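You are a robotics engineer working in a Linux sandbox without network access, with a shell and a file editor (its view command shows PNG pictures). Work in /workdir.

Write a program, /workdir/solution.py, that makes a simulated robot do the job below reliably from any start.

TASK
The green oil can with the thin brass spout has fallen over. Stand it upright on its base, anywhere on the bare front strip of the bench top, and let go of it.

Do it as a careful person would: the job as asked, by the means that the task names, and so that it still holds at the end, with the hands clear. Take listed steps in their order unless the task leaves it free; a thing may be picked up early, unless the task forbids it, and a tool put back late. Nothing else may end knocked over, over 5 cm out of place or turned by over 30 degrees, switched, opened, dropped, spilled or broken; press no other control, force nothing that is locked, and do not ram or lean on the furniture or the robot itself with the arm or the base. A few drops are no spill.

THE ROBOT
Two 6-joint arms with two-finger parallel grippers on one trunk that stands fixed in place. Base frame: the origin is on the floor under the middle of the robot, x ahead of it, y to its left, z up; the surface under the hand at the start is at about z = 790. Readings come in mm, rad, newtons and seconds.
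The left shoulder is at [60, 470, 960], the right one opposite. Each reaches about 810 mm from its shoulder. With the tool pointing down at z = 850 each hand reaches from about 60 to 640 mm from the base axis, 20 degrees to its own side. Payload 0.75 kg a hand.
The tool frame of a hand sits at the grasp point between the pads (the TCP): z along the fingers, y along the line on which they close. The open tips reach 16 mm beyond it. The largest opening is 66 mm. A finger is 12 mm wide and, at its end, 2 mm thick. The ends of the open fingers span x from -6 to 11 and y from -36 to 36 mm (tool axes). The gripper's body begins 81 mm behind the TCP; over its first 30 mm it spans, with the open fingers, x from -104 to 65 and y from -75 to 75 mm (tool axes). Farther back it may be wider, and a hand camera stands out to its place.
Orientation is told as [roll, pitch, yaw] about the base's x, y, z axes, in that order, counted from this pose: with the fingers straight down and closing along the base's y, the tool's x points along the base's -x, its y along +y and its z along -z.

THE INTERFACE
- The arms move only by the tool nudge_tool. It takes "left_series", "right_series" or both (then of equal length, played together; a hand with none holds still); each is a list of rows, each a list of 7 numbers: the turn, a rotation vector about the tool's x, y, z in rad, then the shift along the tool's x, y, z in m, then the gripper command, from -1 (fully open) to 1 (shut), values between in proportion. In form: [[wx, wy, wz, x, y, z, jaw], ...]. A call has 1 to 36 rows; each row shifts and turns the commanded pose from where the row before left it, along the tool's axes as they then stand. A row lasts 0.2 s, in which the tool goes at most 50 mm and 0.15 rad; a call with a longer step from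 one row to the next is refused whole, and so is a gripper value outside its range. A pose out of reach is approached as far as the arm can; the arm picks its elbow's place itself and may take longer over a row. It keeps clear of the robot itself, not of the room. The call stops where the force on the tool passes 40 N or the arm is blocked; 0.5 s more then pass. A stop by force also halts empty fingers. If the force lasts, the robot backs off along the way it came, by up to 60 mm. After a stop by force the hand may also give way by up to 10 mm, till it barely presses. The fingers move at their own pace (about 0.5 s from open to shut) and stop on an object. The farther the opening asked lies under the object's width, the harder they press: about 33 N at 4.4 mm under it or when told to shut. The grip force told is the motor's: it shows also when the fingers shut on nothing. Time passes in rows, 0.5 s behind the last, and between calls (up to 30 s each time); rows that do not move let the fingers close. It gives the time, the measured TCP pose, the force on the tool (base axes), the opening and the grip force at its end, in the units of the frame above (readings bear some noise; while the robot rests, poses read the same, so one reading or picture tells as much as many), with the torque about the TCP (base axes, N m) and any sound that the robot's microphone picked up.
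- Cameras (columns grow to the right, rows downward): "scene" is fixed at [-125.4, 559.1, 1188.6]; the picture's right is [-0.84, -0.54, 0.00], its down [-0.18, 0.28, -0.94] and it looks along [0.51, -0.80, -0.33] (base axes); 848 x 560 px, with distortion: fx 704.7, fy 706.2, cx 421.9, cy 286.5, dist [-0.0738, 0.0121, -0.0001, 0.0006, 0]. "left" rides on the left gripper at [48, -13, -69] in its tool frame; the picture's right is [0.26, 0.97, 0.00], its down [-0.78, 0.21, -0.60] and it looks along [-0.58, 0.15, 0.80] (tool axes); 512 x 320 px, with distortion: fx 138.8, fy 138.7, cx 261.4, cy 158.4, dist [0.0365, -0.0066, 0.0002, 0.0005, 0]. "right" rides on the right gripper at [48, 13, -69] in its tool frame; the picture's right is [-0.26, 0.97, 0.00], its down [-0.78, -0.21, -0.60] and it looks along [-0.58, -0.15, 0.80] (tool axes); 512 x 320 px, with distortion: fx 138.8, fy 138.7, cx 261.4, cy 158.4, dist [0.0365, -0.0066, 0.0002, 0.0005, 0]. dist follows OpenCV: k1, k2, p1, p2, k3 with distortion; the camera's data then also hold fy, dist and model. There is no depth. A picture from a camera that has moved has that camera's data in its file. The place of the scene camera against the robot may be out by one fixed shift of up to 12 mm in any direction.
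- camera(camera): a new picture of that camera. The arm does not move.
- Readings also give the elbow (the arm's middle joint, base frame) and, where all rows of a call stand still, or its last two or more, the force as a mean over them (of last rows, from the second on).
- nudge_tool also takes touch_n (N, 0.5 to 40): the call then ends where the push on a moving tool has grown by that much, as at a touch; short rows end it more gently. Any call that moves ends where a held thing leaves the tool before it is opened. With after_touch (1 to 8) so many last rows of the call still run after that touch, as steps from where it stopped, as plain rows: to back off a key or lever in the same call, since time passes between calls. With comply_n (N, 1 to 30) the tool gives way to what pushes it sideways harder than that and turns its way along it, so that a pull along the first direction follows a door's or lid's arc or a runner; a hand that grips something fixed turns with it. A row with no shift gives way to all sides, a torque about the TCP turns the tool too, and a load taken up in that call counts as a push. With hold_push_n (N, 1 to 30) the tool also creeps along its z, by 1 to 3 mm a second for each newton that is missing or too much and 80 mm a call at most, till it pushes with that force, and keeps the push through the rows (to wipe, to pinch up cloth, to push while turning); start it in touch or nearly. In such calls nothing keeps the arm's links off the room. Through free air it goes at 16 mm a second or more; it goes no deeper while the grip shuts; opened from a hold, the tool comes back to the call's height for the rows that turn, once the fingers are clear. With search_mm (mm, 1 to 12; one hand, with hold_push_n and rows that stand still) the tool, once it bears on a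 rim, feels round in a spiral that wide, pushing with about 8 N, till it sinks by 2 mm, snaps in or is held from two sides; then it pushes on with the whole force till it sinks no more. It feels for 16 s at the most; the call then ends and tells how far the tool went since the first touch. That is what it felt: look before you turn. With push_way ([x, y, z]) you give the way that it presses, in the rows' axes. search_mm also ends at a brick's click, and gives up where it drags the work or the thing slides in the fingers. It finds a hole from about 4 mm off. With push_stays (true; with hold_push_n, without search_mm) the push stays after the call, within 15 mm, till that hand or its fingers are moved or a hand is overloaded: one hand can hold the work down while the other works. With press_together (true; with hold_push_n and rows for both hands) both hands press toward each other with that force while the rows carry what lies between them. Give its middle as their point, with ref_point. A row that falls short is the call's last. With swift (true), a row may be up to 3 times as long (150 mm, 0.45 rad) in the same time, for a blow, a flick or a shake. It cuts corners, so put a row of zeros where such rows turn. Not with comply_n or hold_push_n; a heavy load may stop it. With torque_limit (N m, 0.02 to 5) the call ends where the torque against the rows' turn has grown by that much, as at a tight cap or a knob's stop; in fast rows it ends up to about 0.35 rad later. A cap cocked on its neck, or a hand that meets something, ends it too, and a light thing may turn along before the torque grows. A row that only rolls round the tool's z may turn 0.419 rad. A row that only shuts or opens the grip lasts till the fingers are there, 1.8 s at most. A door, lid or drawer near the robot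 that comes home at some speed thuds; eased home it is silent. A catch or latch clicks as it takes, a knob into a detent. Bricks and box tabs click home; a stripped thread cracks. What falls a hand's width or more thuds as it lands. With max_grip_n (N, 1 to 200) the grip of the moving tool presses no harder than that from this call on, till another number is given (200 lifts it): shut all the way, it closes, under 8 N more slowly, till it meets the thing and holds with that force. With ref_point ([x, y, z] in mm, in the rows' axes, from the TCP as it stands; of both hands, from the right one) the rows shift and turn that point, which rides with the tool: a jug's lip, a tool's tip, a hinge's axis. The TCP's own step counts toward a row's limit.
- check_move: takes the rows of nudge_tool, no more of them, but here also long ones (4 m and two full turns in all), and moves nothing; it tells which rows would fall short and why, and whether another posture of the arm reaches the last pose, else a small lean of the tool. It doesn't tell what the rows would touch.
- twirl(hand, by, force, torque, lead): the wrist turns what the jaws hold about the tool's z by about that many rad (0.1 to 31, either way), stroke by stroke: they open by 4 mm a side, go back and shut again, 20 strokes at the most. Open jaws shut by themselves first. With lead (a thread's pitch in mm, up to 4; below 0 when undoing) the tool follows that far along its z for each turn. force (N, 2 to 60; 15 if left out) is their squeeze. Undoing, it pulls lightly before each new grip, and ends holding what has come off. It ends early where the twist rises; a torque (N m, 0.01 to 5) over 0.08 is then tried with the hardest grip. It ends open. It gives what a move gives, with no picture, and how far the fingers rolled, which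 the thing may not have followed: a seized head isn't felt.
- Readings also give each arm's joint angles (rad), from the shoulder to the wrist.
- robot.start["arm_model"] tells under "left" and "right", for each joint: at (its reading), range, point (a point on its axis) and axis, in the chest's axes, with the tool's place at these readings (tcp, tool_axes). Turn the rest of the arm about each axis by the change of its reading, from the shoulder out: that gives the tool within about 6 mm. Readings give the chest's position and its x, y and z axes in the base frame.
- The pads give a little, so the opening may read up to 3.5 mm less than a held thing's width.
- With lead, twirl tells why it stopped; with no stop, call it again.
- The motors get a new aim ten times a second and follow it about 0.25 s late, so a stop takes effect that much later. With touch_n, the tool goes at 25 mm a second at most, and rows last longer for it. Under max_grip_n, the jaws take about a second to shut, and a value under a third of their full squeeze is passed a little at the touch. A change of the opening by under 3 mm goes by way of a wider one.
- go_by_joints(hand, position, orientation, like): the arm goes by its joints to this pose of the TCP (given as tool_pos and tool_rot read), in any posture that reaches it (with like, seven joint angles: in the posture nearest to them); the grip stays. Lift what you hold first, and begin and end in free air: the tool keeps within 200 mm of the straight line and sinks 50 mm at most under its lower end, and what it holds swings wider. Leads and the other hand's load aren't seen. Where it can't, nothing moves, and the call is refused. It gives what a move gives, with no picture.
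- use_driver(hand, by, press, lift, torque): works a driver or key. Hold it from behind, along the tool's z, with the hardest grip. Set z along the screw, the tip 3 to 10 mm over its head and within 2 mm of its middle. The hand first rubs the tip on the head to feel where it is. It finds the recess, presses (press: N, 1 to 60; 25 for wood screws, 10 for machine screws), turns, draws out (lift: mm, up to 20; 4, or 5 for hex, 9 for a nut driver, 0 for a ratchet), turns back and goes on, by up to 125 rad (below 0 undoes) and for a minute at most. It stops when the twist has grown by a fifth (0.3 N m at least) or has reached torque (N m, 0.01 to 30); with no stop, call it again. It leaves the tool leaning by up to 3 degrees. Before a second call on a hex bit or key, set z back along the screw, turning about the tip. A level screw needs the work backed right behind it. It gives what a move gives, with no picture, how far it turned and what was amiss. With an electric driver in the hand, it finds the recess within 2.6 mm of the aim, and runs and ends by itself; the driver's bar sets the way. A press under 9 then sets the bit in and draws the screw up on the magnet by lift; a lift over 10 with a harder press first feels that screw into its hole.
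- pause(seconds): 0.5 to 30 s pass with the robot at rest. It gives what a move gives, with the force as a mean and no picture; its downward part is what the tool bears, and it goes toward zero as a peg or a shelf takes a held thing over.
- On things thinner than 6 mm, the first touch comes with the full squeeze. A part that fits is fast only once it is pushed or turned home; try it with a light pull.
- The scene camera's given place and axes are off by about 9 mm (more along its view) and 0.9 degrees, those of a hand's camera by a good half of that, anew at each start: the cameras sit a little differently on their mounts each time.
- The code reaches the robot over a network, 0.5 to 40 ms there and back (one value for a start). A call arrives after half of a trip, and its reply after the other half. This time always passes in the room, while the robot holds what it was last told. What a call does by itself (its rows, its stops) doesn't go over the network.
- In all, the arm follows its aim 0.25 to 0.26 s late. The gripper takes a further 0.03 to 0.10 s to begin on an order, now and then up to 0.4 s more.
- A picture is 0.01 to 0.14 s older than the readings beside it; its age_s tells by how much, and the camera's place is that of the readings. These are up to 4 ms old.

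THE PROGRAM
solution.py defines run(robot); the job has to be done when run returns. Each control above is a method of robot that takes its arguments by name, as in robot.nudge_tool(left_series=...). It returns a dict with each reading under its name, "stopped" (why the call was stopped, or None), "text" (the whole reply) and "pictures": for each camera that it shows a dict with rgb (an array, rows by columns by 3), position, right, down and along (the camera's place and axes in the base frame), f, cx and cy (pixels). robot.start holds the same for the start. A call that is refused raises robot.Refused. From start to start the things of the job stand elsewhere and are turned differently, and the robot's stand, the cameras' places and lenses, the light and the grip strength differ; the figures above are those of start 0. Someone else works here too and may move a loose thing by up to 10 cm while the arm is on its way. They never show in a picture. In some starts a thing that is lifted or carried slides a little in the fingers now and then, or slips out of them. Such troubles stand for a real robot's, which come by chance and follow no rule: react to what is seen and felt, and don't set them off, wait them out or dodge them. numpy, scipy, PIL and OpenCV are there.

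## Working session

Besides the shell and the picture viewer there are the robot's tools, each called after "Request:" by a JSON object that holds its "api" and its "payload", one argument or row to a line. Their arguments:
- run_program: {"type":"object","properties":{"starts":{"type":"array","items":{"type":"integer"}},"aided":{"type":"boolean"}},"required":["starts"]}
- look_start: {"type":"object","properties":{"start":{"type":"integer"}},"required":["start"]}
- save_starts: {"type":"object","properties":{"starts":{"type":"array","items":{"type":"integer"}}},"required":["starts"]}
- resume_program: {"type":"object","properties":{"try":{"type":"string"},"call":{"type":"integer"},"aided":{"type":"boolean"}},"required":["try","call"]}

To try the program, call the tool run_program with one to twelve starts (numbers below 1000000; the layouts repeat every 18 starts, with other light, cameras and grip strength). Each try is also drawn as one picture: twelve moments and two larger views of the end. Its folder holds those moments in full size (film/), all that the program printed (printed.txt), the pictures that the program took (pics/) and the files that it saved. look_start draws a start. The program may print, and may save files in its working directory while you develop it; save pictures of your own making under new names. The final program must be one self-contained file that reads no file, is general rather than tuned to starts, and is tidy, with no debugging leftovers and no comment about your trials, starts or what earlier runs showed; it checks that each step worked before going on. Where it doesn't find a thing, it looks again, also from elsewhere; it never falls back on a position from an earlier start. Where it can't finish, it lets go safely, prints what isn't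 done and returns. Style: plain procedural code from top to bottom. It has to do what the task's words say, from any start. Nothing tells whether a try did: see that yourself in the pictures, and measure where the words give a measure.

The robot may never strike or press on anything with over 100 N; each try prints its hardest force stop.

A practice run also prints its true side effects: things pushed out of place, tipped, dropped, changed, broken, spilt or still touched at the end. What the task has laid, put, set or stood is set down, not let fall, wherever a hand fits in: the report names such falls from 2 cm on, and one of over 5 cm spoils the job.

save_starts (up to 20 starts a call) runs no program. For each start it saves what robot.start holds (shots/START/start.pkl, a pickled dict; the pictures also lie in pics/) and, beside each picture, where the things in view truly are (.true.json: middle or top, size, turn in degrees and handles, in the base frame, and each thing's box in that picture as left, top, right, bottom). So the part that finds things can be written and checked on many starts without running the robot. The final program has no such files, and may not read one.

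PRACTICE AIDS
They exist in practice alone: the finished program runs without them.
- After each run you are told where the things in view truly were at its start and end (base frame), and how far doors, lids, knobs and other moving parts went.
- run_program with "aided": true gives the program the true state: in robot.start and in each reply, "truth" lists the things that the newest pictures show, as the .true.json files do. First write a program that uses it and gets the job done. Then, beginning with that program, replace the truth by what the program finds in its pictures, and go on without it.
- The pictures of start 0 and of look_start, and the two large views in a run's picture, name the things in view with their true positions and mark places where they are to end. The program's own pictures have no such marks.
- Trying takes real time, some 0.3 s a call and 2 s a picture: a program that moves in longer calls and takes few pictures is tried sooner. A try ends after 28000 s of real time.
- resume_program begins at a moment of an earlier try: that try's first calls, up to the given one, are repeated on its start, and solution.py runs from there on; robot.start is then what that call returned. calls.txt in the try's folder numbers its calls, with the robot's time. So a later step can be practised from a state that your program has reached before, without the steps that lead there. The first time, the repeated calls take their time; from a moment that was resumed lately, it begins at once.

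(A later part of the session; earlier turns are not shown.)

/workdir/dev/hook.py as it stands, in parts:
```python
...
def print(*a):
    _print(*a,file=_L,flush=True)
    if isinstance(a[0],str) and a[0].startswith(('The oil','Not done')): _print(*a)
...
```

```bash
cd /workdir; cat dev/p4_job.py
```

```text
# ---------------------------------------------------------------- the job

LOW_HANDLE, HIGH_HANDLE = -0.35, 0.58          # sines of the handle's rise between which it is pinched to raise the can
LOOKOUT_Z = 1070.0
LOOKOUT_OFFSETS = np.array([[-70.0, 0.0], [-90.0, 50.0], [-50.0, -50.0]])


def travel(arm, goal, can=None, edge=None):
    """Swing the empty hand to a pose by its joints, arching over the can and the room. True if it got there."""
    joints = posture_for(arm, goal)
    if joints is None:
        return False
    edge = edge or (np.array([PLATFORM_X + 30, 0.0]), np.array([1.0, 0.0]))

    def gap(pose):
        points = place(pose, np.r_[HAND, FINGERS])
        to_can = np.inf if can is None else cdist(points, place(can, np.r_[CAN_SOLID, SPOUT_LINE])).min() - 15
        return min(room_gap(points, edge), to_can, 45)

    for _ in range(3):
        count = int(max(2, np.abs(joints - arm["joints"]).max() / 0.07, apart(arm["pose"], goal)[0] / 18))
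        shares = np.linspace(0, 1, count + 1)[1:]
        poses = [forward(arm, arm["joints"] + share * (joints - arm["joints"]))[0] for share in shares]
        arches = [[(pose[0] + UP * height * np.sin(np.pi * share), pose[1]) for pose, share in zip(poses, shares)]
                  for height in (0, 40, 80, 130)]
        enough = min(gap(arm["pose"]), gap(goal)) - 3
        stopped = follow(arm, max(arches, key=lambda arch: min(enough, *map(gap, arch))))
        if not stopped:
            break
    distance, angle = apart(arm["pose"], goal)
    return distance < 30 and angle < 0.2


def park(arm, away_from):
    """Take an idle hand to its own side if it is near the place of the work."""
    side = arm["side"]
    if side * (arm["pose"][0][1] - away_from[1]) < 380:
        travel(arm, (np.array([290.0, side * max(side * away_from[1] + 400, 280), LOOKOUT_Z]), TOOL_DOWN))


def places_to_look(robot, last_seen):
    """Where the can was last seen, where the scene camera sees it, and then all along the strip."""
    if last_seen is not None:
        yield middle_of(last_seen)[:2]
    can, quality = search_can(scene_view(robot))
    if quality > 0.5:
        yield middle_of(can)[:2]
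    for x, y in itertools.product((380, 300), (120, 340, -100, -320, -540)):
        yield np.array([x, y], float)


def find_can(robot, arms, last_seen, offsets):
    """Look down on the can with the nearer hand. Gives that arm, the can's pose, the front edge and free spots."""
    for target in places_to_look(robot, last_seen):
        arm, idle = arms if target[1] > -60 else arms[::-1]
        park(idle, target)
        for offset in offsets:
            travel(arm, (np.r_[target + offset, LOOKOUT_Z], TOOL_DOWN), last_seen)
            view = hand_view(arm)
            can, quality = search_can(view)
            note("survey", can, quality)  #DBG
            if quality < 0.5:
                break
            last_seen, target = can, middle_of(can)[:2]
            bench = map_bench(view, can)
            print("bench", bench)  #DBG
            if quality > 0.75 and bench:
                return arm, can, *bench
    return None


def is_holding(arm):
    return 1.0 < arm["width"] < 9.0


def roll_over(arm, can, edge):
    """Roll a can whose handle points up until the handle is at its side, with the shut fingertips."""
    start = rolling_path(can, edge)[0]
    if not travel(arm, backed(start, 90), can, edge):
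        return
    # From straight above the handle hardly shows against the body, so this look only corrects the can's place.
    seen, quality = search_can(hand_view(arm))
    note("roll", seen, quality)  #DBG
    if quality < 0.45 or seen[1][:, 2] @ can[1][:, 2] < 0.9 or np.linalg.norm(middle_of(seen) - middle_of(can)) > 35:
        return
    shift = middle_of(seen) - middle_of(can)
    path = rolling_path((can[0] + shift, can[1]), (edge[0] + shift[:2], edge[1]))
    arm["opening"] = 2.0
    if not go_to(arm, backed(path[0], 45)) and not follow(arm, line(arm["pose"], path[0], 6)):
        if apart(arm["pose"], path[0])[0] < 12:
            follow(arm, line(path[0], path[1], 5) + path[2:])
    go_to(arm, backed(arm["pose"], 90), 10, 15)
    set_opening(arm, OPEN)


def choose_move(arms, can, spots, edge, may_turn):
    """The arm, pinch and spot for the next move and whether it raises the can, or None.

    A can whose handle lies on the bench, or that no arm can raise as it lies, is first only turned."""
    for raising, allowed in ((True, can[1][2, 0] > LOW_HANDLE), (False, may_turn)):
        kinds, tipping = (RAISING_PINCHES, to_upright) if raising else (TURNING_PINCHES, to_flat)
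        for spot in spots if allowed else []:
            arm, grip = plan_pinch(arms, can, kinds, tipping, spot, edge)
            if arm is not None:
                return arm, grip, spot, raising
    return None


def take_handle(arm, can, grip, edge):
    """Approach the handle step by step, looking each time, and pinch it. Gives the can's pose or None."""
    if not travel(arm, backed(chain(can, grip), STANDOFF), can, edge):
        return None
    for back, least, drift in ((70, 0.55, 55), (42, 0.4, 20), (22, 0.4, 6), (0, 0.4, 4)):
        view = hand_view(arm)
        seen, quality = fit_can(view, can, lying=tilt_of(can) > 0.8, turning=back > 30)
        if back == 70 and quality < 0.7:
            seen, quality = best_of([(seen, quality), search_can(view)])
        note("track", seen, quality)  #DBG
        moved = np.linalg.norm(place(seen, PINCH) - place(can, PINCH))
        if quality > least and moved < drift and apart(seen, can)[1] < 0.5:
            can = seen
        elif back > 30 or quality < 0.1:
            # From nearer by, fingers and lever hide much of the can, so there a poor fit is only passed over.
            return None
        tool = chain(can, grip)
        too_deep = middle_of(can)[2] - RADIUS + 2 - place(tool, FINGERTIPS)[:, 2].min()
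        goal = backed(tool, back + max(too_deep, 0) / -tool[1][2, 2])
        arm["opening"] = PINCH_OPENING
        if go_to(arm, goal, 12 if back > 30 else 5, 2.5) or apart(arm["pose"], goal)[0] > 8:
            return None
    set_opening(arm, 0)
    return can if is_holding(arm) else None


def watch(idle, arm, point):
    """Point the idle hand's camera at a place from that arm's own side, keeping off the working hand."""
    way = unit(np.array([0.25, -0.72 * idle["side"], -0.65]))
    axes = turn(swing(-UP, way)) @ TOOL_DOWN
    working = np.r_[place(arm["pose"], HAND), place(backed(arm["pose"], 100), HAND)]
    for distance in (220, 270, 320, 380):
        goal = point - distance * way, axes
        if cdist(place(goal, np.r_[HAND, FINGERS]), working).min() > 90 and travel(idle, goal):
            return


def lock_on(view, can):
    """Fit a can that may be turned in the pinch and is seen some way off its expected place."""
    scale = view["focal"][0] / np.linalg.norm(view["pose"][0] - middle_of(can))
    reaches = np.maximum(np.round(scale * np.array([24, 20, 16, 12, 10, 8, 6, 4, 3, 2, 0])), 3)
    guesses = []
    for pivot, right, down in itertools.product((0, 0.45, -0.45, 0.9, -0.9), (0, 28, -28), (0, 28, -28)):
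        position, axes = turned_about(can, place(can, PINCH), pivot * can[1][:, 0])
        guesses.append((position + view["pose"][1] @ [right, down, 0], axes))
    return best_of((fit_can(view, guess, reaches) for guess in guesses), 0.7)


def held_can(idle, can):
    """The held can's expected pose, turned about the pinch to agree with the idle hand's and the scene camera."""
    axis = np.zeros(3)
    for view, weight in ((hand_view(idle), 1.0), (scene_view(idle["robot"]), 3.0)):
        seen, quality = lock_on(view, can)
        note("held", seen, quality)  #DBG
        if quality > 0.6:
            axis += weight * seen[1][:, 2]
    if not axis.any() or unit(axis) @ can[1][:, 2] > np.cos(0.2):
        axis += can[1][:, 2]
    return turned_about(can, place(can, PINCH), swing(can[1][:, 2], axis))


def carry(arm, can, tips, spot, edge):
    """Lift the held can over the spot, tipping it by the first of these turns that the arm can make.

    Gives the can's expected pose, or None if the arm can make none of them."""
    grip = chain(invert(can), arm["pose"])
    for tip in tips:
        swivel = plan_carry(arm, arm["joints"], can, grip, tip, spot, edge)[1]
        print("swivel", swivel and np.degrees(swivel).round(), "tip", np.degrees(np.linalg.norm(tip)).round())  #DBG
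        if swivel is not None:
            count = int(3 + 12 * np.hypot(np.linalg.norm(tip), swivel))
            tools = [chain(pose, grip) for pose in carry_path(can, tip, swivel, spot, count)]
            go_to(arm, tools[0], 5)
            if is_holding(arm):
                follow(arm, tools[1:])
            return chain(arm["pose"], invert(grip))
    return None


def raise_can(arm, idle, can, spot, edge):
    """Turn the held can upright over the spot, or lay it back if that fails. Gives its last known pose."""
    for attempt in range(4):
        shares = [share for share in (1.0, 0.7, 0.4) if (1 - share) * tilt_of(can) < SELF_RIGHTING]
        carried = carry(arm, can, [share * to_upright(can) for share in shares], spot, edge)
        if carried is None:
            break
        if not is_holding(arm):
            return carried
        if attempt == 0:
            watch(idle, arm, np.r_[spot, BENCH_Z + 100])
        can = held_can(idle, carried)
        note("fused", can, 1)  #DBG
        if tilt_of(can) < 0.09:
            break
    if tilt_of(can) > SELF_RIGHTING:
        can = carry(arm, can, [to_flat(can)], spot, edge) or can
    return can


def set_down(arm, can):
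    """Lower the held can until the bench stops the hand, then ease off the push. Gives the can's pose."""
    held = chain(invert(arm["pose"]), can)
    height = place(can, CAN_SOLID)[:, 2].min() - BENCH_Z
    follow(arm, line(arm["pose"], (arm["pose"][0] - max(height - 20, 3) * UP, arm["pose"][1]), 3))
    free_lag = 9.0
    for _ in range(22):
        before = arm["pose"][0][2]
        # A lying can would not stop the hand but roll onto its handle, so the pinch stays above its axis.
        laid = place(chain(arm["pose"], held), PINCH)[2] < BENCH_Z + RADIUS + LAID_RISE * PINCH[0] + 6
        if laid or not is_holding(arm) or push(arm, -4 * UP):
            break
        lag = arm["pose"][0][2] - arm["aim"][0][2]
        if before - arm["pose"][0][2] > 3:
            free_lag = lag
        elif lag > free_lag + 8:
            push(arm, 7 * UP)
            break
    return chain(arm["pose"], held)


def let_go(arm):
    """Open the pinch, draw the fingers straight out of the handle and only then open them wide."""
    set_opening(arm, max(PINCH_OPENING, arm["opening"]))
    away = backed(arm["pose"], RETREAT)
    go_to(arm, (away[0] + 15 * UP, away[1]), 6, 10)
    set_opening(arm, OPEN)


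def stands_on_strip(can, edge):
    return tilt_of(can) < 0.35 and RADIUS - 5 < (can[0][:2] - edge[0]) @ edge[1] < STRIP_DEPTH - RADIUS + 5


def run(robot):
    arms = [make_arm(robot, hand) for hand in ("left", "right")]
    can, quality = best_of(search_can(hand_view(arm, robot.start["pictures"][arm["hand"]])) for arm in arms)
    can = can if quality > 0.5 else None
    for attempt in range(8):
        found = find_can(robot, arms, can, np.roll(LOOKOUT_OFFSETS, -attempt, axis=0))
        if found is None:
            print("Not done: the oil can, or a free place for it, was not found.")
            return
        arm, can, edge, spots = found
        if stands_on_strip(can, edge):
            print("The oil can stands on the front strip.")
            return
        if can[1][2, 0] > HIGH_HANDLE:
            roll_over(arm, can, edge)
            continue

        move = choose_move(sorted(arms, key=lambda other: other is not arm), can, spots, edge, attempt > 0)
        if move is None:
            continue
        arm, grip, spot, raising = move
        idle = arms[1] if arm is arms[0] else arms[0]
        park(idle, middle_of(can))

        pinched = take_handle(arm, can, grip, edge)
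        if pinched is not None:
            # The close look places the can better; the spot and the edge were seen beside it and go along.
            shift = np.clip(middle_of(pinched) - middle_of(can), -20, 20)[:2]
            spot, edge = spot + shift, (edge[0] + shift, edge[1])
            can = squared_to(pinched, arm["pose"])
            if raising:
                can = raise_can(arm, idle, can, spot, edge)
            else:
                can = carry(arm, can, [to_flat(can)], spot, edge) or can
            if is_holding(arm):
                can = set_down(arm, can)
        let_go(arm)

        if tilt_of(can) < 0.35:
            for view in (hand_view(idle), hand_view(arm)):
                seen, quality = lock_on(view, can)
                note("end", seen, quality)  #DBG
                if quality > 0.65 and stands_on_strip(seen, edge):
                    print("The oil can stands on the front strip.")
                    return
    print("Not done: the oil can was not seen standing on the front strip.")
```

Request:
{"api": "resume_program", "payload": {
  "try": "032_start540003",
  "call": 20,
  "aided": true
}}

```text
start 540003: the program crashed; ended at 44 s after 0 calls; force stops 0; side effects: oil can is still touched; picture: runs/033_start540003/film.png
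truly, at the start (base frame, mm): oil can middle [292.0, 90.0, 832.0], turned -82.0 degrees; assembly bench front strip top [360.0, -180.0, 790.0], turned -90.0 degrees; marker pen middle [282.0, -182.0, 799.0], turned -90.0 degrees; cap feed button middle [540.0, -245.0, 840.0], slid to -0.0 (shut 0.0, open 4.0); spring feed button middle [540.0, -297.0, 840.0], slid to -0.0 (shut 0.0, open 4.0); test button middle [540.0, -349.0, 840.0], slid to -0.0 (shut 0.0, open 4.0); belt switch middle [603.0, -245.0, 849.0], turned to 0.0 degrees (shut -50.0, open 50.0); air valve middle [603.0, -309.0, 849.0], turned to 90.0 degrees (shut 0.0, open 90.0); reset button middle [540.0, -401.0, 840.0], slid to -0.0 (shut 0.0, open 4.0); main switch middle [603.0, -373.0, 849.0], turned to 90.0 degrees (shut 0.0, open 90.0); emergency stop middle [598.0, -453.0, 862.0], slid to 0.0 (shut 0.0, open 8.0); fallen cylinder cap middle [666.0, 188.0, 795.0], turned -70.0 degrees; tester guard lid middle [724.0, -370.0, 849.0], turned to -0.0 degrees (shut 0.0, open 100.0); wide-bore cylinder body middle [547.0, -552.0, 806.0], turned -90.0 degrees
truly, at the end (base frame, mm): oil can middle [366.0, 90.0, 884.0], turned -150.0 degrees; assembly bench front strip top [360.0, -180.0, 790.0], turned -90.0 degrees; marker pen middle [282.0, -182.0, 799.0], turned -90.0 degrees; fallen cylinder cap middle [666.0, 188.0, 795.0], turned -70.0 degrees; belt switch middle [603.0, -245.0, 849.0], turned to 0.0 degrees (shut -50.0, open 50.0)
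truly, parts that move: cap feed button slides from 0 (shut) to 4 (open) mm: -0 at the start, -0 to -0 on the way, -0 at the end; spring feed button slides from 0 (shut) to 4 (open) mm: -0 at the start, -0 to -0 on the way, -0 at the end; test button slides from 0 (shut) to 4 (open) mm: -0 at the start, -0 to -0 on the way, -0 at the end; belt switch turns from -50 (shut) to 50 (open) degrees: 0 at the start, 0 to 0 on the way, 0 at the end; air valve turns from 0 (shut) to 90 (open) degrees: 90 at the start, 90 to 90 on the way, 90 at the end; reset button slides from 0 (shut) to 4 (open) mm: -0 at the start, -0 to -0 on the way, -0 at the end; main switch turns from 0 (shut) to 90 (open) degrees: 90 at the start, 90 to 90 on the way, 90 at the end; emergency stop slides from 0 (shut) to 8 (open) mm: 0 at the start, 0 to 0 on the way, 0 at the end
Traceback (most recent call last):
  File "solution.py", line 1036, in run
    arms = [make_arm(robot, hand) for hand in ("left", "right")]
            ~~~~~~~~^^^^^^^^^^^^^
  File "solution.py", line 473, in make_arm
    hand_view(arm, robot.start["pictures"][hand])
                   ~~~~~~~~~~~~~~~~~~~~~~~^^^^^^
KeyError: 'left'
```

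Request:
{"api": "resume_program", "payload": {
  "try": "032_start540003",
  "call": 25,
  "aided": true
}}

```text
start 540003: the program crashed; ended at 49 s after 0 calls; force stops 0; side effects: oil can is still touched; oil can does not stay where it was left; picture: runs/034_start540003/film.png
truly, at the start (base frame, mm): oil can middle [292.0, 90.0, 832.0], turned -82.0 degrees; assembly bench front strip top [360.0, -180.0, 790.0], turned -90.0 degrees; marker pen middle [282.0, -182.0, 799.0], turned -90.0 degrees; cap feed button middle [540.0, -245.0, 840.0], slid to -0.0 (shut 0.0, open 4.0); spring feed button middle [540.0, -297.0, 840.0], slid to -0.0 (shut 0.0, open 4.0); test button middle [540.0, -349.0, 840.0], slid to -0.0 (shut 0.0, open 4.0); belt switch middle [603.0, -245.0, 849.0], turned to 0.0 degrees (shut -50.0, open 50.0); air valve middle [603.0, -309.0, 849.0], turned to 90.0 degrees (shut 0.0, open 90.0); reset button middle [540.0, -401.0, 840.0], slid to -0.0 (shut 0.0, open 4.0); main switch middle [603.0, -373.0, 849.0], turned to 90.0 degrees (shut 0.0, open 90.0); emergency stop middle [598.0, -453.0, 862.0], slid to 0.0 (shut 0.0, open 8.0); fallen cylinder cap middle [666.0, 188.0, 795.0], turned -70.0 degrees; tester guard lid middle [724.0, -370.0, 849.0], turned to -0.0 degrees (shut 0.0, open 100.0); wide-bore cylinder body middle [547.0, -552.0, 806.0], turned -90.0 degrees
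truly, at the end (base frame, mm): oil can middle [366.0, 91.0, 904.0], turned -150.0 degrees; assembly bench front strip top [360.0, -180.0, 790.0], turned -90.0 degrees; marker pen middle [282.0, -182.0, 799.0], turned -90.0 degrees; fallen cylinder cap middle [666.0, 188.0, 795.0], turned -70.0 degrees; belt switch middle [603.0, -245.0, 849.0], turned to 0.0 degrees (shut -50.0, open 50.0)
truly, parts that move: cap feed button slides from 0 (shut) to 4 (open) mm: -0 at the start, -0 to -0 on the way, -0 at the end; spring feed button slides from 0 (shut) to 4 (open) mm: -0 at the start, -0 to -0 on the way, -0 at the end; test button slides from 0 (shut) to 4 (open) mm: -0 at the start, -0 to -0 on the way, -0 at the end; belt switch turns from -50 (shut) to 50 (open) degrees: 0 at the start, 0 to 0 on the way, 0 at the end; air valve turns from 0 (shut) to 90 (open) degrees: 90 at the start, 90 to 90 on the way, 90 at the end; reset button slides from 0 (shut) to 4 (open) mm: -0 at the start, -0 to -0 on the way, -0 at the end; main switch turns from 0 (shut) to 90 (open) degrees: 90 at the start, 90 to 90 on the way, 90 at the end; emergency stop slides from 0 (shut) to 8 (open) mm: 0 at the start, 0 to 0 on the way, 0 at the end
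Traceback (most recent call last):
  File "solution.py", line 1036, in run
    arms = [make_arm(robot, hand) for hand in ("left", "right")]
            ~~~~~~~~^^^^^^^^^^^^^
  File "solution.py", line 473, in make_arm
    hand_view(arm, robot.start["pictures"][hand])
                   ~~~~~~~~~~~~~~~~~~~~~~~^^^^^^
KeyError: 'left'
```

```bash
cd /workdir; python3 -c "
from PIL import Image
d='runs/032_start540003/pics/'
a=[Image.open(d+n).convert('RGB') for n in ('024_left.png','029_left.png','025_scene.png','030_scene.png')]
W=Image.new('RGB',(1696,530+560))
W.paste(a[0].resize((848,530)),(0,0));W.paste(a[1].resize((848,530)),(848,0));W.paste(a[2],(0,530));W.paste(a[3],(848,530))
W.save('dev/slip_540003.png')"
```

```text
(no output)
```

View /workdir/dev/slip_540003.png

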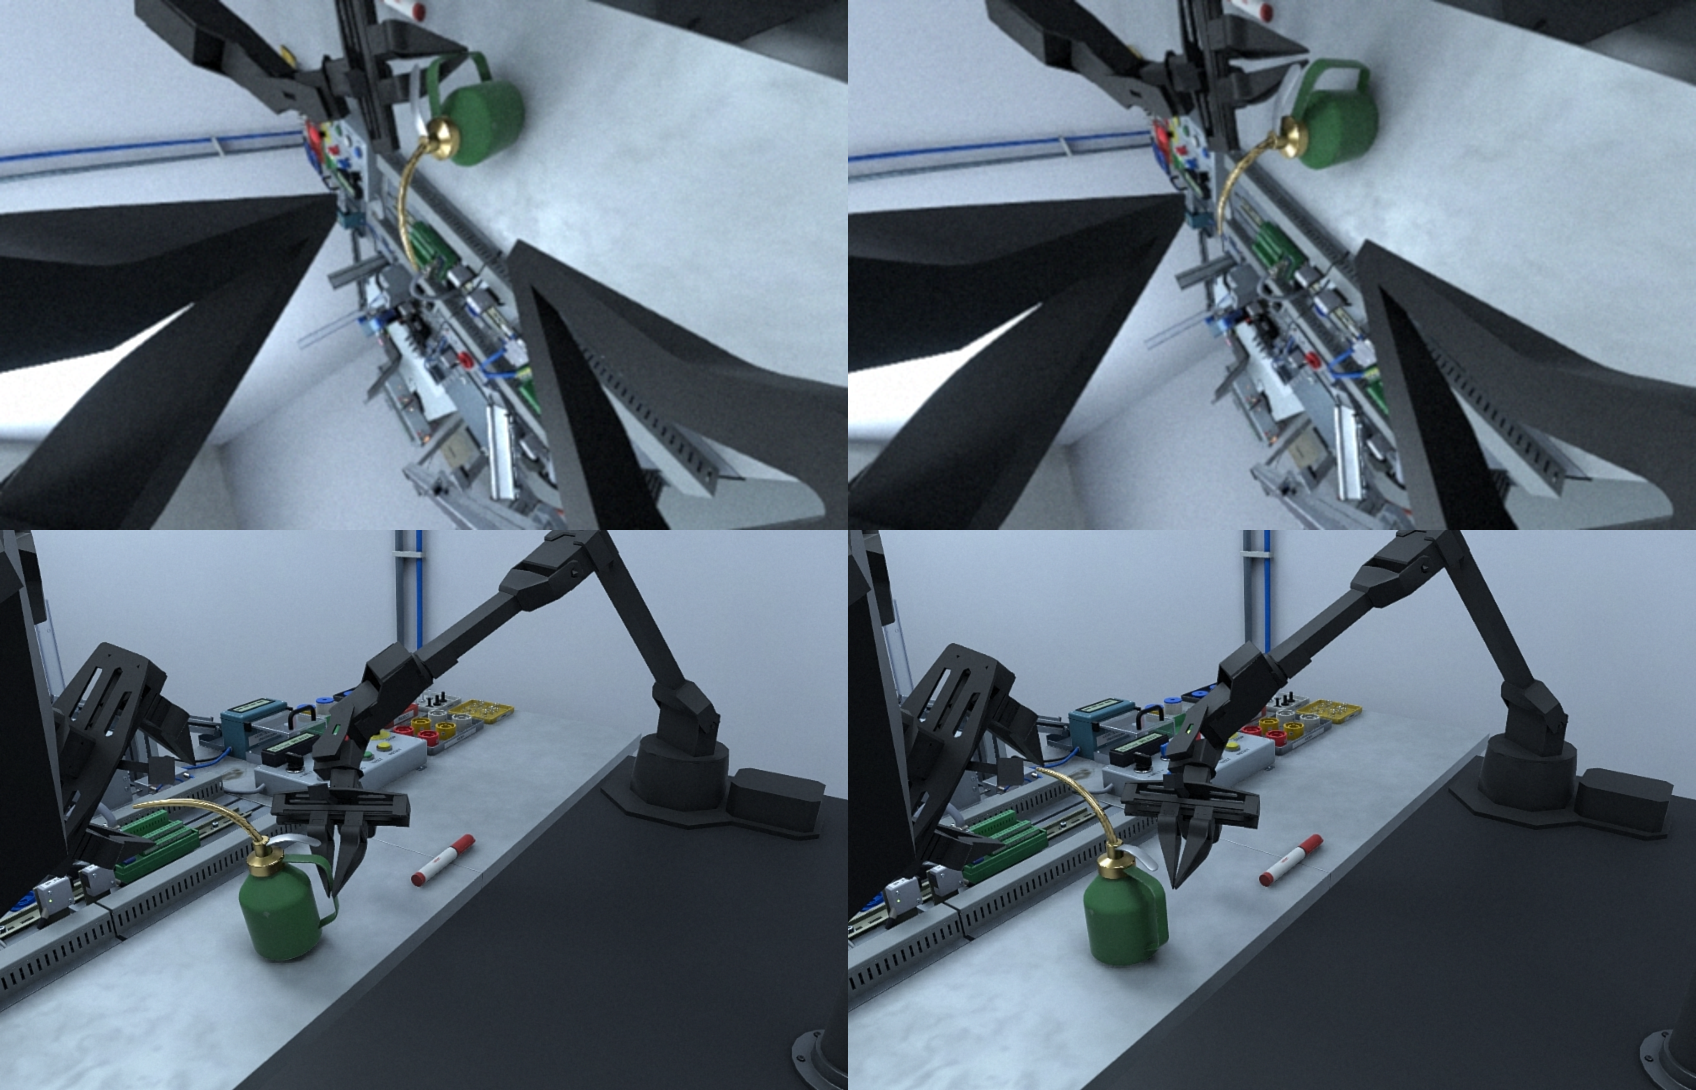

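```bash
cd /workdir; cat dev/p2_motion.py; cat dev/build.sh; ls dev
```

```text
# ---------------------------------------------------------------- the arm

JOINTS = [0, 1, 3, 4, 5, 6]          # the readings list one joint that is fixed
TOOL_DOWN = np.diag([-1.0, 1.0, -1.0])
OPEN = 66.0


def tool_pose(reply, hand):
    return (np.array(reply[hand + "_tool_pos"], float),
            Rotation.from_euler("xyz", reply[hand + "_tool_rot"]).as_matrix() @ TOOL_DOWN)


def make_arm(robot, hand):
    """All that is known of one arm: its joints' geometry, its readings and what it was last told."""
    model = robot.start["arm_model"][hand]
    chest = np.array(robot.start["chest position"], float), np.array(robot.start["chest axes"], float).T
    tcp = np.array(model["tcp"]), Rotation.from_matrix(np.array(model["tool_axes"]).T).as_matrix()
    arm = {"robot": robot, "hand": hand, "side": 1 if hand == "left" else -1,
           "opening": OPEN, "mount": None, "mount quality": 0.0,
           "zero": np.array(model["at"])[JOINTS], "range": np.array(model["range"])[JOINTS],
           "points": place(chest, np.array(model["point"])[JOINTS]),
           "axes": unit(np.array(model["axis"])[JOINTS] @ chest[1].T),
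           "tcp": chain(chest, tcp), "play": np.array([[3, 16, 8, 2, 4, 2]] * 2) / 1000}
    take_readings(arm, robot.start)
    arm["aim"] = arm["pose"]
    hand_view(arm, robot.start["pictures"][hand])
    return arm


def take_readings(arm, reply):
    hand = arm["hand"]
    arm["pose"] = tool_pose(reply, hand)
    arm["joints"] = np.array(reply[hand + "_joint angles"])[JOINTS]
    arm["width"] = reply[hand + "_grip_width"]


def forward(arm, joints):
    """The tool's pose, the Jacobian and the joints' places at these joint angles."""
    frame, points, axes = (np.zeros(3), np.eye(3)), [], []
    for point, axis, spin in zip(arm["points"], arm["axes"], turn(arm["axes"] * (joints - arm["zero"])[:, None])):
        points.append(place(frame, point))
        axes.append(frame[1] @ axis)
        frame = chain(frame, (point - spin @ point, spin))
    tool, points, axes = chain(frame, arm["tcp"]), np.array(points), np.array(axes)
    return tool, np.r_[np.cross(axes, tool[0] - points).T, axes.T], points


def joint_change(jacobian, start, goal, damping=4.0):
    weights = np.array([1, 1, 1, 200, 200, 200])
    J = jacobian * weights[:, None]
    error = np.r_[goal[0] - start[0], rotvec(goal[1] @ start[1].T)] * weights
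    return np.linalg.solve(J.T @ J + damping * np.eye(6), J.T @ error)


def solve_joints(arm, goal, joints):
    """Joint angles for a pose, found from nearby ones; also the Jacobian and whether they get there."""
    for _ in range(25):
        tool, jacobian, _ = forward(arm, joints)
        distance, angle = apart(tool, goal)
        if distance < 0.1 and angle < 0.001:
            return joints, jacobian, True
        step = joint_change(jacobian, tool, goal)
        joints = joints + step / max(1.0, np.abs(step).max() / 0.4)
    return joints, jacobian, False


def between(a, b, share):
    return a[0] + share * (b[0] - a[0]), turn(share * rotvec(b[1] @ a[1].T)) @ a[1]


def line(a, b, step=15.0, angle_step=0.08):
    distance, angle = apart(a, b)
    count = int(max(1, np.ceil(distance / step), np.ceil(angle / angle_step)))
    return [between(a, b, (i + 1) / count) for i in range(count)]


def play(arm, steps, **options):
    """Play steps (poses in the tool's frame) as rows, with the fingers at the arm's opening."""
    jaw = 1 - 2 * arm["opening"] / OPEN
    rows = [np.r_[rotvec(spin), shift / 1000, jaw].tolist() for shift, spin in steps]
    reply = arm["robot"].nudge_tool(**{arm["hand"] + "_series": rows}, **options)
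    take_readings(arm, reply)
    return reply


def send(arm, aims):
    """Command the hand through poses. Gives why a call was refused, was stopped or fell short, or None."""
    start, poses = arm["pose"], [arm["aim"]]
    for goal in aims:
        poses += line(poses[-1], goal, 45.0, 0.14)
    for first in range(0, len(poses) - 1, 36):
        some = poses[first:first + 37]
        try:
            reply = play(arm, [chain(invert(a), b) for a, b in zip(some, some[1:])])
        except arm["robot"].Refused as refusal:
            return "refused: %s" % refusal
        arm["aim"] = some[-1]
        short = any(key.startswith(arm["hand"] + " hand") for key in reply) or apart(arm["aim"], arm["pose"])[0] > 50
        if short and not reply["stopped"]:
            print([(k, reply[k]) for k in reply if " hand" in k])  #DBG
            # A step back that ends at the faintest touch makes the commanded pose the measured one again.
            play(arm, [(4 * unit(chain(invert(arm["pose"]), start)[0]), np.eye(3))] * 4, touch_n=0.5)
        if short or reply["stopped"]:
            arm["aim"] = arm["pose"]
            return reply["stopped"] or "fell short"
    return None


def follow(arm, poses):
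    """Go through poses, leading each joint by the play that its friction causes in that direction."""
    joints, jacobian, _ = solve_joints(arm, arm["pose"], arm["joints"])
    lead = joint_change(jacobian, arm["pose"], arm["aim"], 300.0)
    mark, start, travel, aims = joints, joints, np.zeros(6), []
    for pose in poses:
        joints, jacobian, _ = solve_joints(arm, pose, joints)
        change = joints - mark
        rising, falling = change > 0.0015, change < -0.0015
        lead = np.where(rising, np.maximum(lead, arm["play"][0]), lead)
        lead = np.where(falling, np.minimum(lead, -arm["play"][1]), lead)
        lead = np.clip(lead, -0.06, 0.06)
        travel = np.where(rising | falling, np.where(travel * change > 0, travel, 0) + change, travel)
        mark = np.where(rising | falling, joints, mark)
        offset = jacobian @ lead
        aims.append((pose[0] + offset[:3], turn(offset[3:]) @ pose[1]))
    stopped = send(arm, aims + aims[-1:])
    if not stopped:
        lag = joint_change(jacobian, arm["pose"], arm["aim"], 300.0)
        for side, sign in enumerate((1, -1)):
            learnt = np.clip(0.4 * arm["play"][side] + 0.6 * 0.85 * sign * lag, 0, 0.04)
            arm["play"][side] = np.where(sign * travel > 0.03, learnt, arm["play"][side])
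    return stopped


def go_to(arm, goal, step=15.0, within=4.0):
    """Move straight to a pose and correct what the soft joints leave over."""
    for _ in range(3):
        stopped = follow(arm, line(arm["pose"], goal, step))
        distance, angle = apart(arm["pose"], goal)
        if stopped or (distance < within and angle < within / 100):
            return stopped
    return None


def push(arm, shift):
    """Shift the commanded pose slowly, whether or not the hand can follow it."""
    return send(arm, line(arm["aim"], (arm["aim"][0] + shift, arm["aim"][1]), 4.1))


def set_opening(arm, opening):
    arm["opening"] = opening
    send(arm, [arm["aim"]] * 3)


def hand_view(arm, picture=None):
    """A view from the hand's camera; open fingers in it also serve to refine the camera's mount."""
    picture = picture or arm["robot"].camera(camera=arm["hand"])["pictures"][arm["hand"]]
    if arm["width"] > OPEN - 0.5 and arm["mount quality"] < 0.9:
        mount, quality = fit_mount(picture, arm["pose"])
        if quality > max(arm["mount quality"], 0.3):
            arm["mount"], arm["mount quality"] = mount, quality
    view = make_view(picture, arm["mount"])
    mask_fingers(view, arm["pose"], arm["width"])
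    return view


def scene_view(robot):
    return make_view(robot.camera(camera="scene")["pictures"]["scene"])
#!/bin/bash
cd /workdir/dev
if [ "$1" = final ]; then cat p1_vision.py p2_motion.py p3_plan.py p4_job.py | grep -v '#DBG' > ../solution.py
else cat p1_vision.py p2_motion.py p3_plan.py p4_job.py hook.py $1 > ../solution.py; fi
python -m py_compile ../solution.py
S.npy
amb.py
bak1
bak2
bak3
build.sh
c1.txt
c2.txt
calib_can.py
calib_fing.py
clear.py
cmp.py
ends.png
exp.py
exp_drop.py
exp_rel.py
exp_resume.py
exp_tip.py
film.png
final_v1.py
final_v2.py
geo.py
hook.py
kin.py
last.sh
m.png
m_crop.png
m_left.png
m_rect.png
m_scene.png
mont.py
ovl.py
p1_vision.py
p2_motion.py
p3_plan.py
p4_job.py
pics.py
rect.py
seg.py
slip_540003.png
sum.sh
t13.py
test_cover.py
test_find.py
test_map.py
test_plan.py
test_surv.py
three.png
```

```bash
cd /workdir; grep -rhoiE "stopped[^\n]{0,140}" runs/*/log.txt 2>/dev/null | sed -E 's/[0-9.]+/N/g' | sort | uniq -c | sort -rn | head -20; ls runs | tail -50 | tr '\n' ' '; echo; cat dev/hook*.py 2>/dev/null | head -60
```

```text
     14 stopped i
023_start226 023_start227 023_start228 023_start230 023_start231 023_start232 023_start233 024_start123457 024_start180004 024_start271839 024_start31416 024_start360017 024_start400003 024_start555550 024_start64000 024_start777785 024_start8648 024_start90001 024_start999997 025_start360017 027_start360017 028_start360017 029_start0 029_start13 029_start3 029_start4 029_start5 029_start8 030_start13 030_start4 030_start5 030_start8 031_start1 031_start13 031_start16 031_start17 032_start540000 032_start540001 032_start540003 032_start540005 032_start540007 032_start540008 032_start540010 032_start540011 032_start540013 032_start540015 032_start540016 032_start540017 033_start540003 034_start540003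 

# ---- development hooks
import pickle as _pk
np.set_printoptions(suppress=True, precision=1, linewidth=200)
_T = {}
def _true_pose(o):
    c=np.array(o['centre']);h=np.array(o['handles'][0]);d=h-c
    yaw=np.radians(o['yaw']);t=np.radians(o['tilt']);best=None
    for az in np.radians(np.arange(0,360,1.0)):
        a=np.array([np.cos(az)*np.sin(t),np.sin(az)*np.sin(t),np.cos(t)])
        x=d-(d@a)*a;x/=np.linalg.norm(x)
        e=abs(d@a+33)+(abs(np.angle(np.exp(1j*(np.arctan2(x[1],x[0])-yaw))))*90*np.hypot(x[0],x[1]))
        if best is None or e<best[0]: best=(e,a,x)
    e,a,x=best
    return c-93*a+30.5*x,np.c_[x,np.cross(a,x),a]
def _truth(reply):
    for o in reply.get('truth') or []:
        if o['name']=='oil can': _T['can']=o
_take=take_readings
def take_readings(arm,reply):
    _take(arm,reply);_truth(reply);h=arm['hand'];_T['r']=reply
_send=send
_L=open('log.txt','w')
_print=print
def print(*a):
    _print(*a,file=_L,flush=True)
    if isinstance(a[0],str) and a[0].startswith(('The oil','Not done')): _print(*a)
def send(arm,aims,**k):
    s=_send(arm,aims,**k);r=_T['r'];h=arm['hand'];o=_T.get('can')
    print(f"   t={r['t']} n={len(aims)} {h[0]} p={arm['pose'][0]} lag={arm['aim'][0]-arm['pose'][0]} F={r[h+'_wrist_force']} w={arm['width']}/{r[h+'_finger_force']} q={np.degrees(arm['joints']).round(0)}",s or '',r.get('sound') or '',(o['centre'],o['yaw'],o['tilt'],o['handles'][0][2]) if o else '')
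    return s
def note(what,can,q):
    o=_T.get('can');s=''
    if can is not None:
        s=f"mid={middle_of(can)} tilt={np.degrees(tilt_of(can)):.0f}"
        if o:
            T=_true_pose(o);s+=f" err={place(can,PINCH)-place(T,PINCH)} {np.degrees(rotvec(can[1]@T[1].T))}"
    print(f"{what} q={q:.2f}",s)
```

```bash
cd /workdir; grep -rhE "^   t=" runs/*/log.txt | sed -E 's/.*q=\[[^]]*\] ?//; s/\(\[.*//; s/-?[0-9.]+/N/g' | sort | uniq -c | sort -rn | head -30; echo; grep -rhE "w=" runs/0{2,3}*/log.txt | grep -oE "w=[0-9.-]+/[0-9.]+" | awk -F'[=/]' '$2<10{print $2}' | sort -n | uniq -c | head -70 | tr '\n' ';'
```

```text
   2184   
      7 stopped in row N (left hand): the force on the tool passed its limit at N N (the readings are from after the stop); the commanded pose is now the measured one  
      5 fell short  
      3 stopped in row N (right hand): the force on the tool passed its limit at N N (the readings are from after the stop); the commanded pose is now the measured one  
      1 stopped in row N (right hand): the held thing left the tool; the commanded pose is now the measured one  
      1 stopped in row N (left hand): the held thing left the tool; the commanded pose is now the measured one  

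     14 0.0;      4 1.2;      4 1.6;      4 2.1;      2 2.4;      2 2.5;     10 2.6;      3 2.7;     23 2.8;     37 2.9;     64 3.0;     81 3.1;     68 3.2;     32 3.3;     84 3.4;     34 3.5;      8 3.6;      7 3.7;     22 3.8;      2 3.9;     11 4.0;      3 4.1;      7 4.2;      6 4.3;      4 4.4;      2 4.5;      1 4.6;      4 4.7;      3 5.0;      2 5.2;      5 5.6;      1 5.8;      4 5.9;      2 6.1;      2 6.5;      3 6.7;      1 7.5;
```

```bash
cd /workdir; python3 -c "
from PIL import Image
d='runs/032_start540003/'
a=[Image.open(d+'pics/'+n).convert('RGB') for n in ('025_scene.png','030_scene.png')]
b=[Image.open(d+'pics/'+n).convert('RGB') for n in ('024_left.png','029_left.png')]
W=Image.new('RGB',(1400,1400))
for i in range(2):
    W.paste(a[i].crop((200,250,400,450)).resize((700,700),Image.LANCZOS),(700*i,0))
    W.paste(b[i].crop((220,0,330,110)).resize((700,700),Image.LANCZOS),(700*i,700))
W=W.point(lambda v:int(255*(v/255)**0.65))
W.save('dev/slip_zoom.png')"; cat runs/032_start540003/pics/029_left.json | head -40; python3 -c "
from PIL import Image
print(Image.open('/workdir/runs/034_start540003/film.png').size)"
```

```text
{"position": [224.0, 264.4, 1077.1], "right": [-0.1365, 0.6299, -0.7646], "down": [0.6285, 0.6517, 0.4246], "along": [0.7658, -0.4226, -0.4848], "f": 138.8, "cx": 261.4, "cy": 158.4, "fy": 138.7, "dist": [0.0365, -0.0066, 0.0002, 0.0005, 0], "model": "radial", "age_s": 0.033}(1280, 1000)
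```

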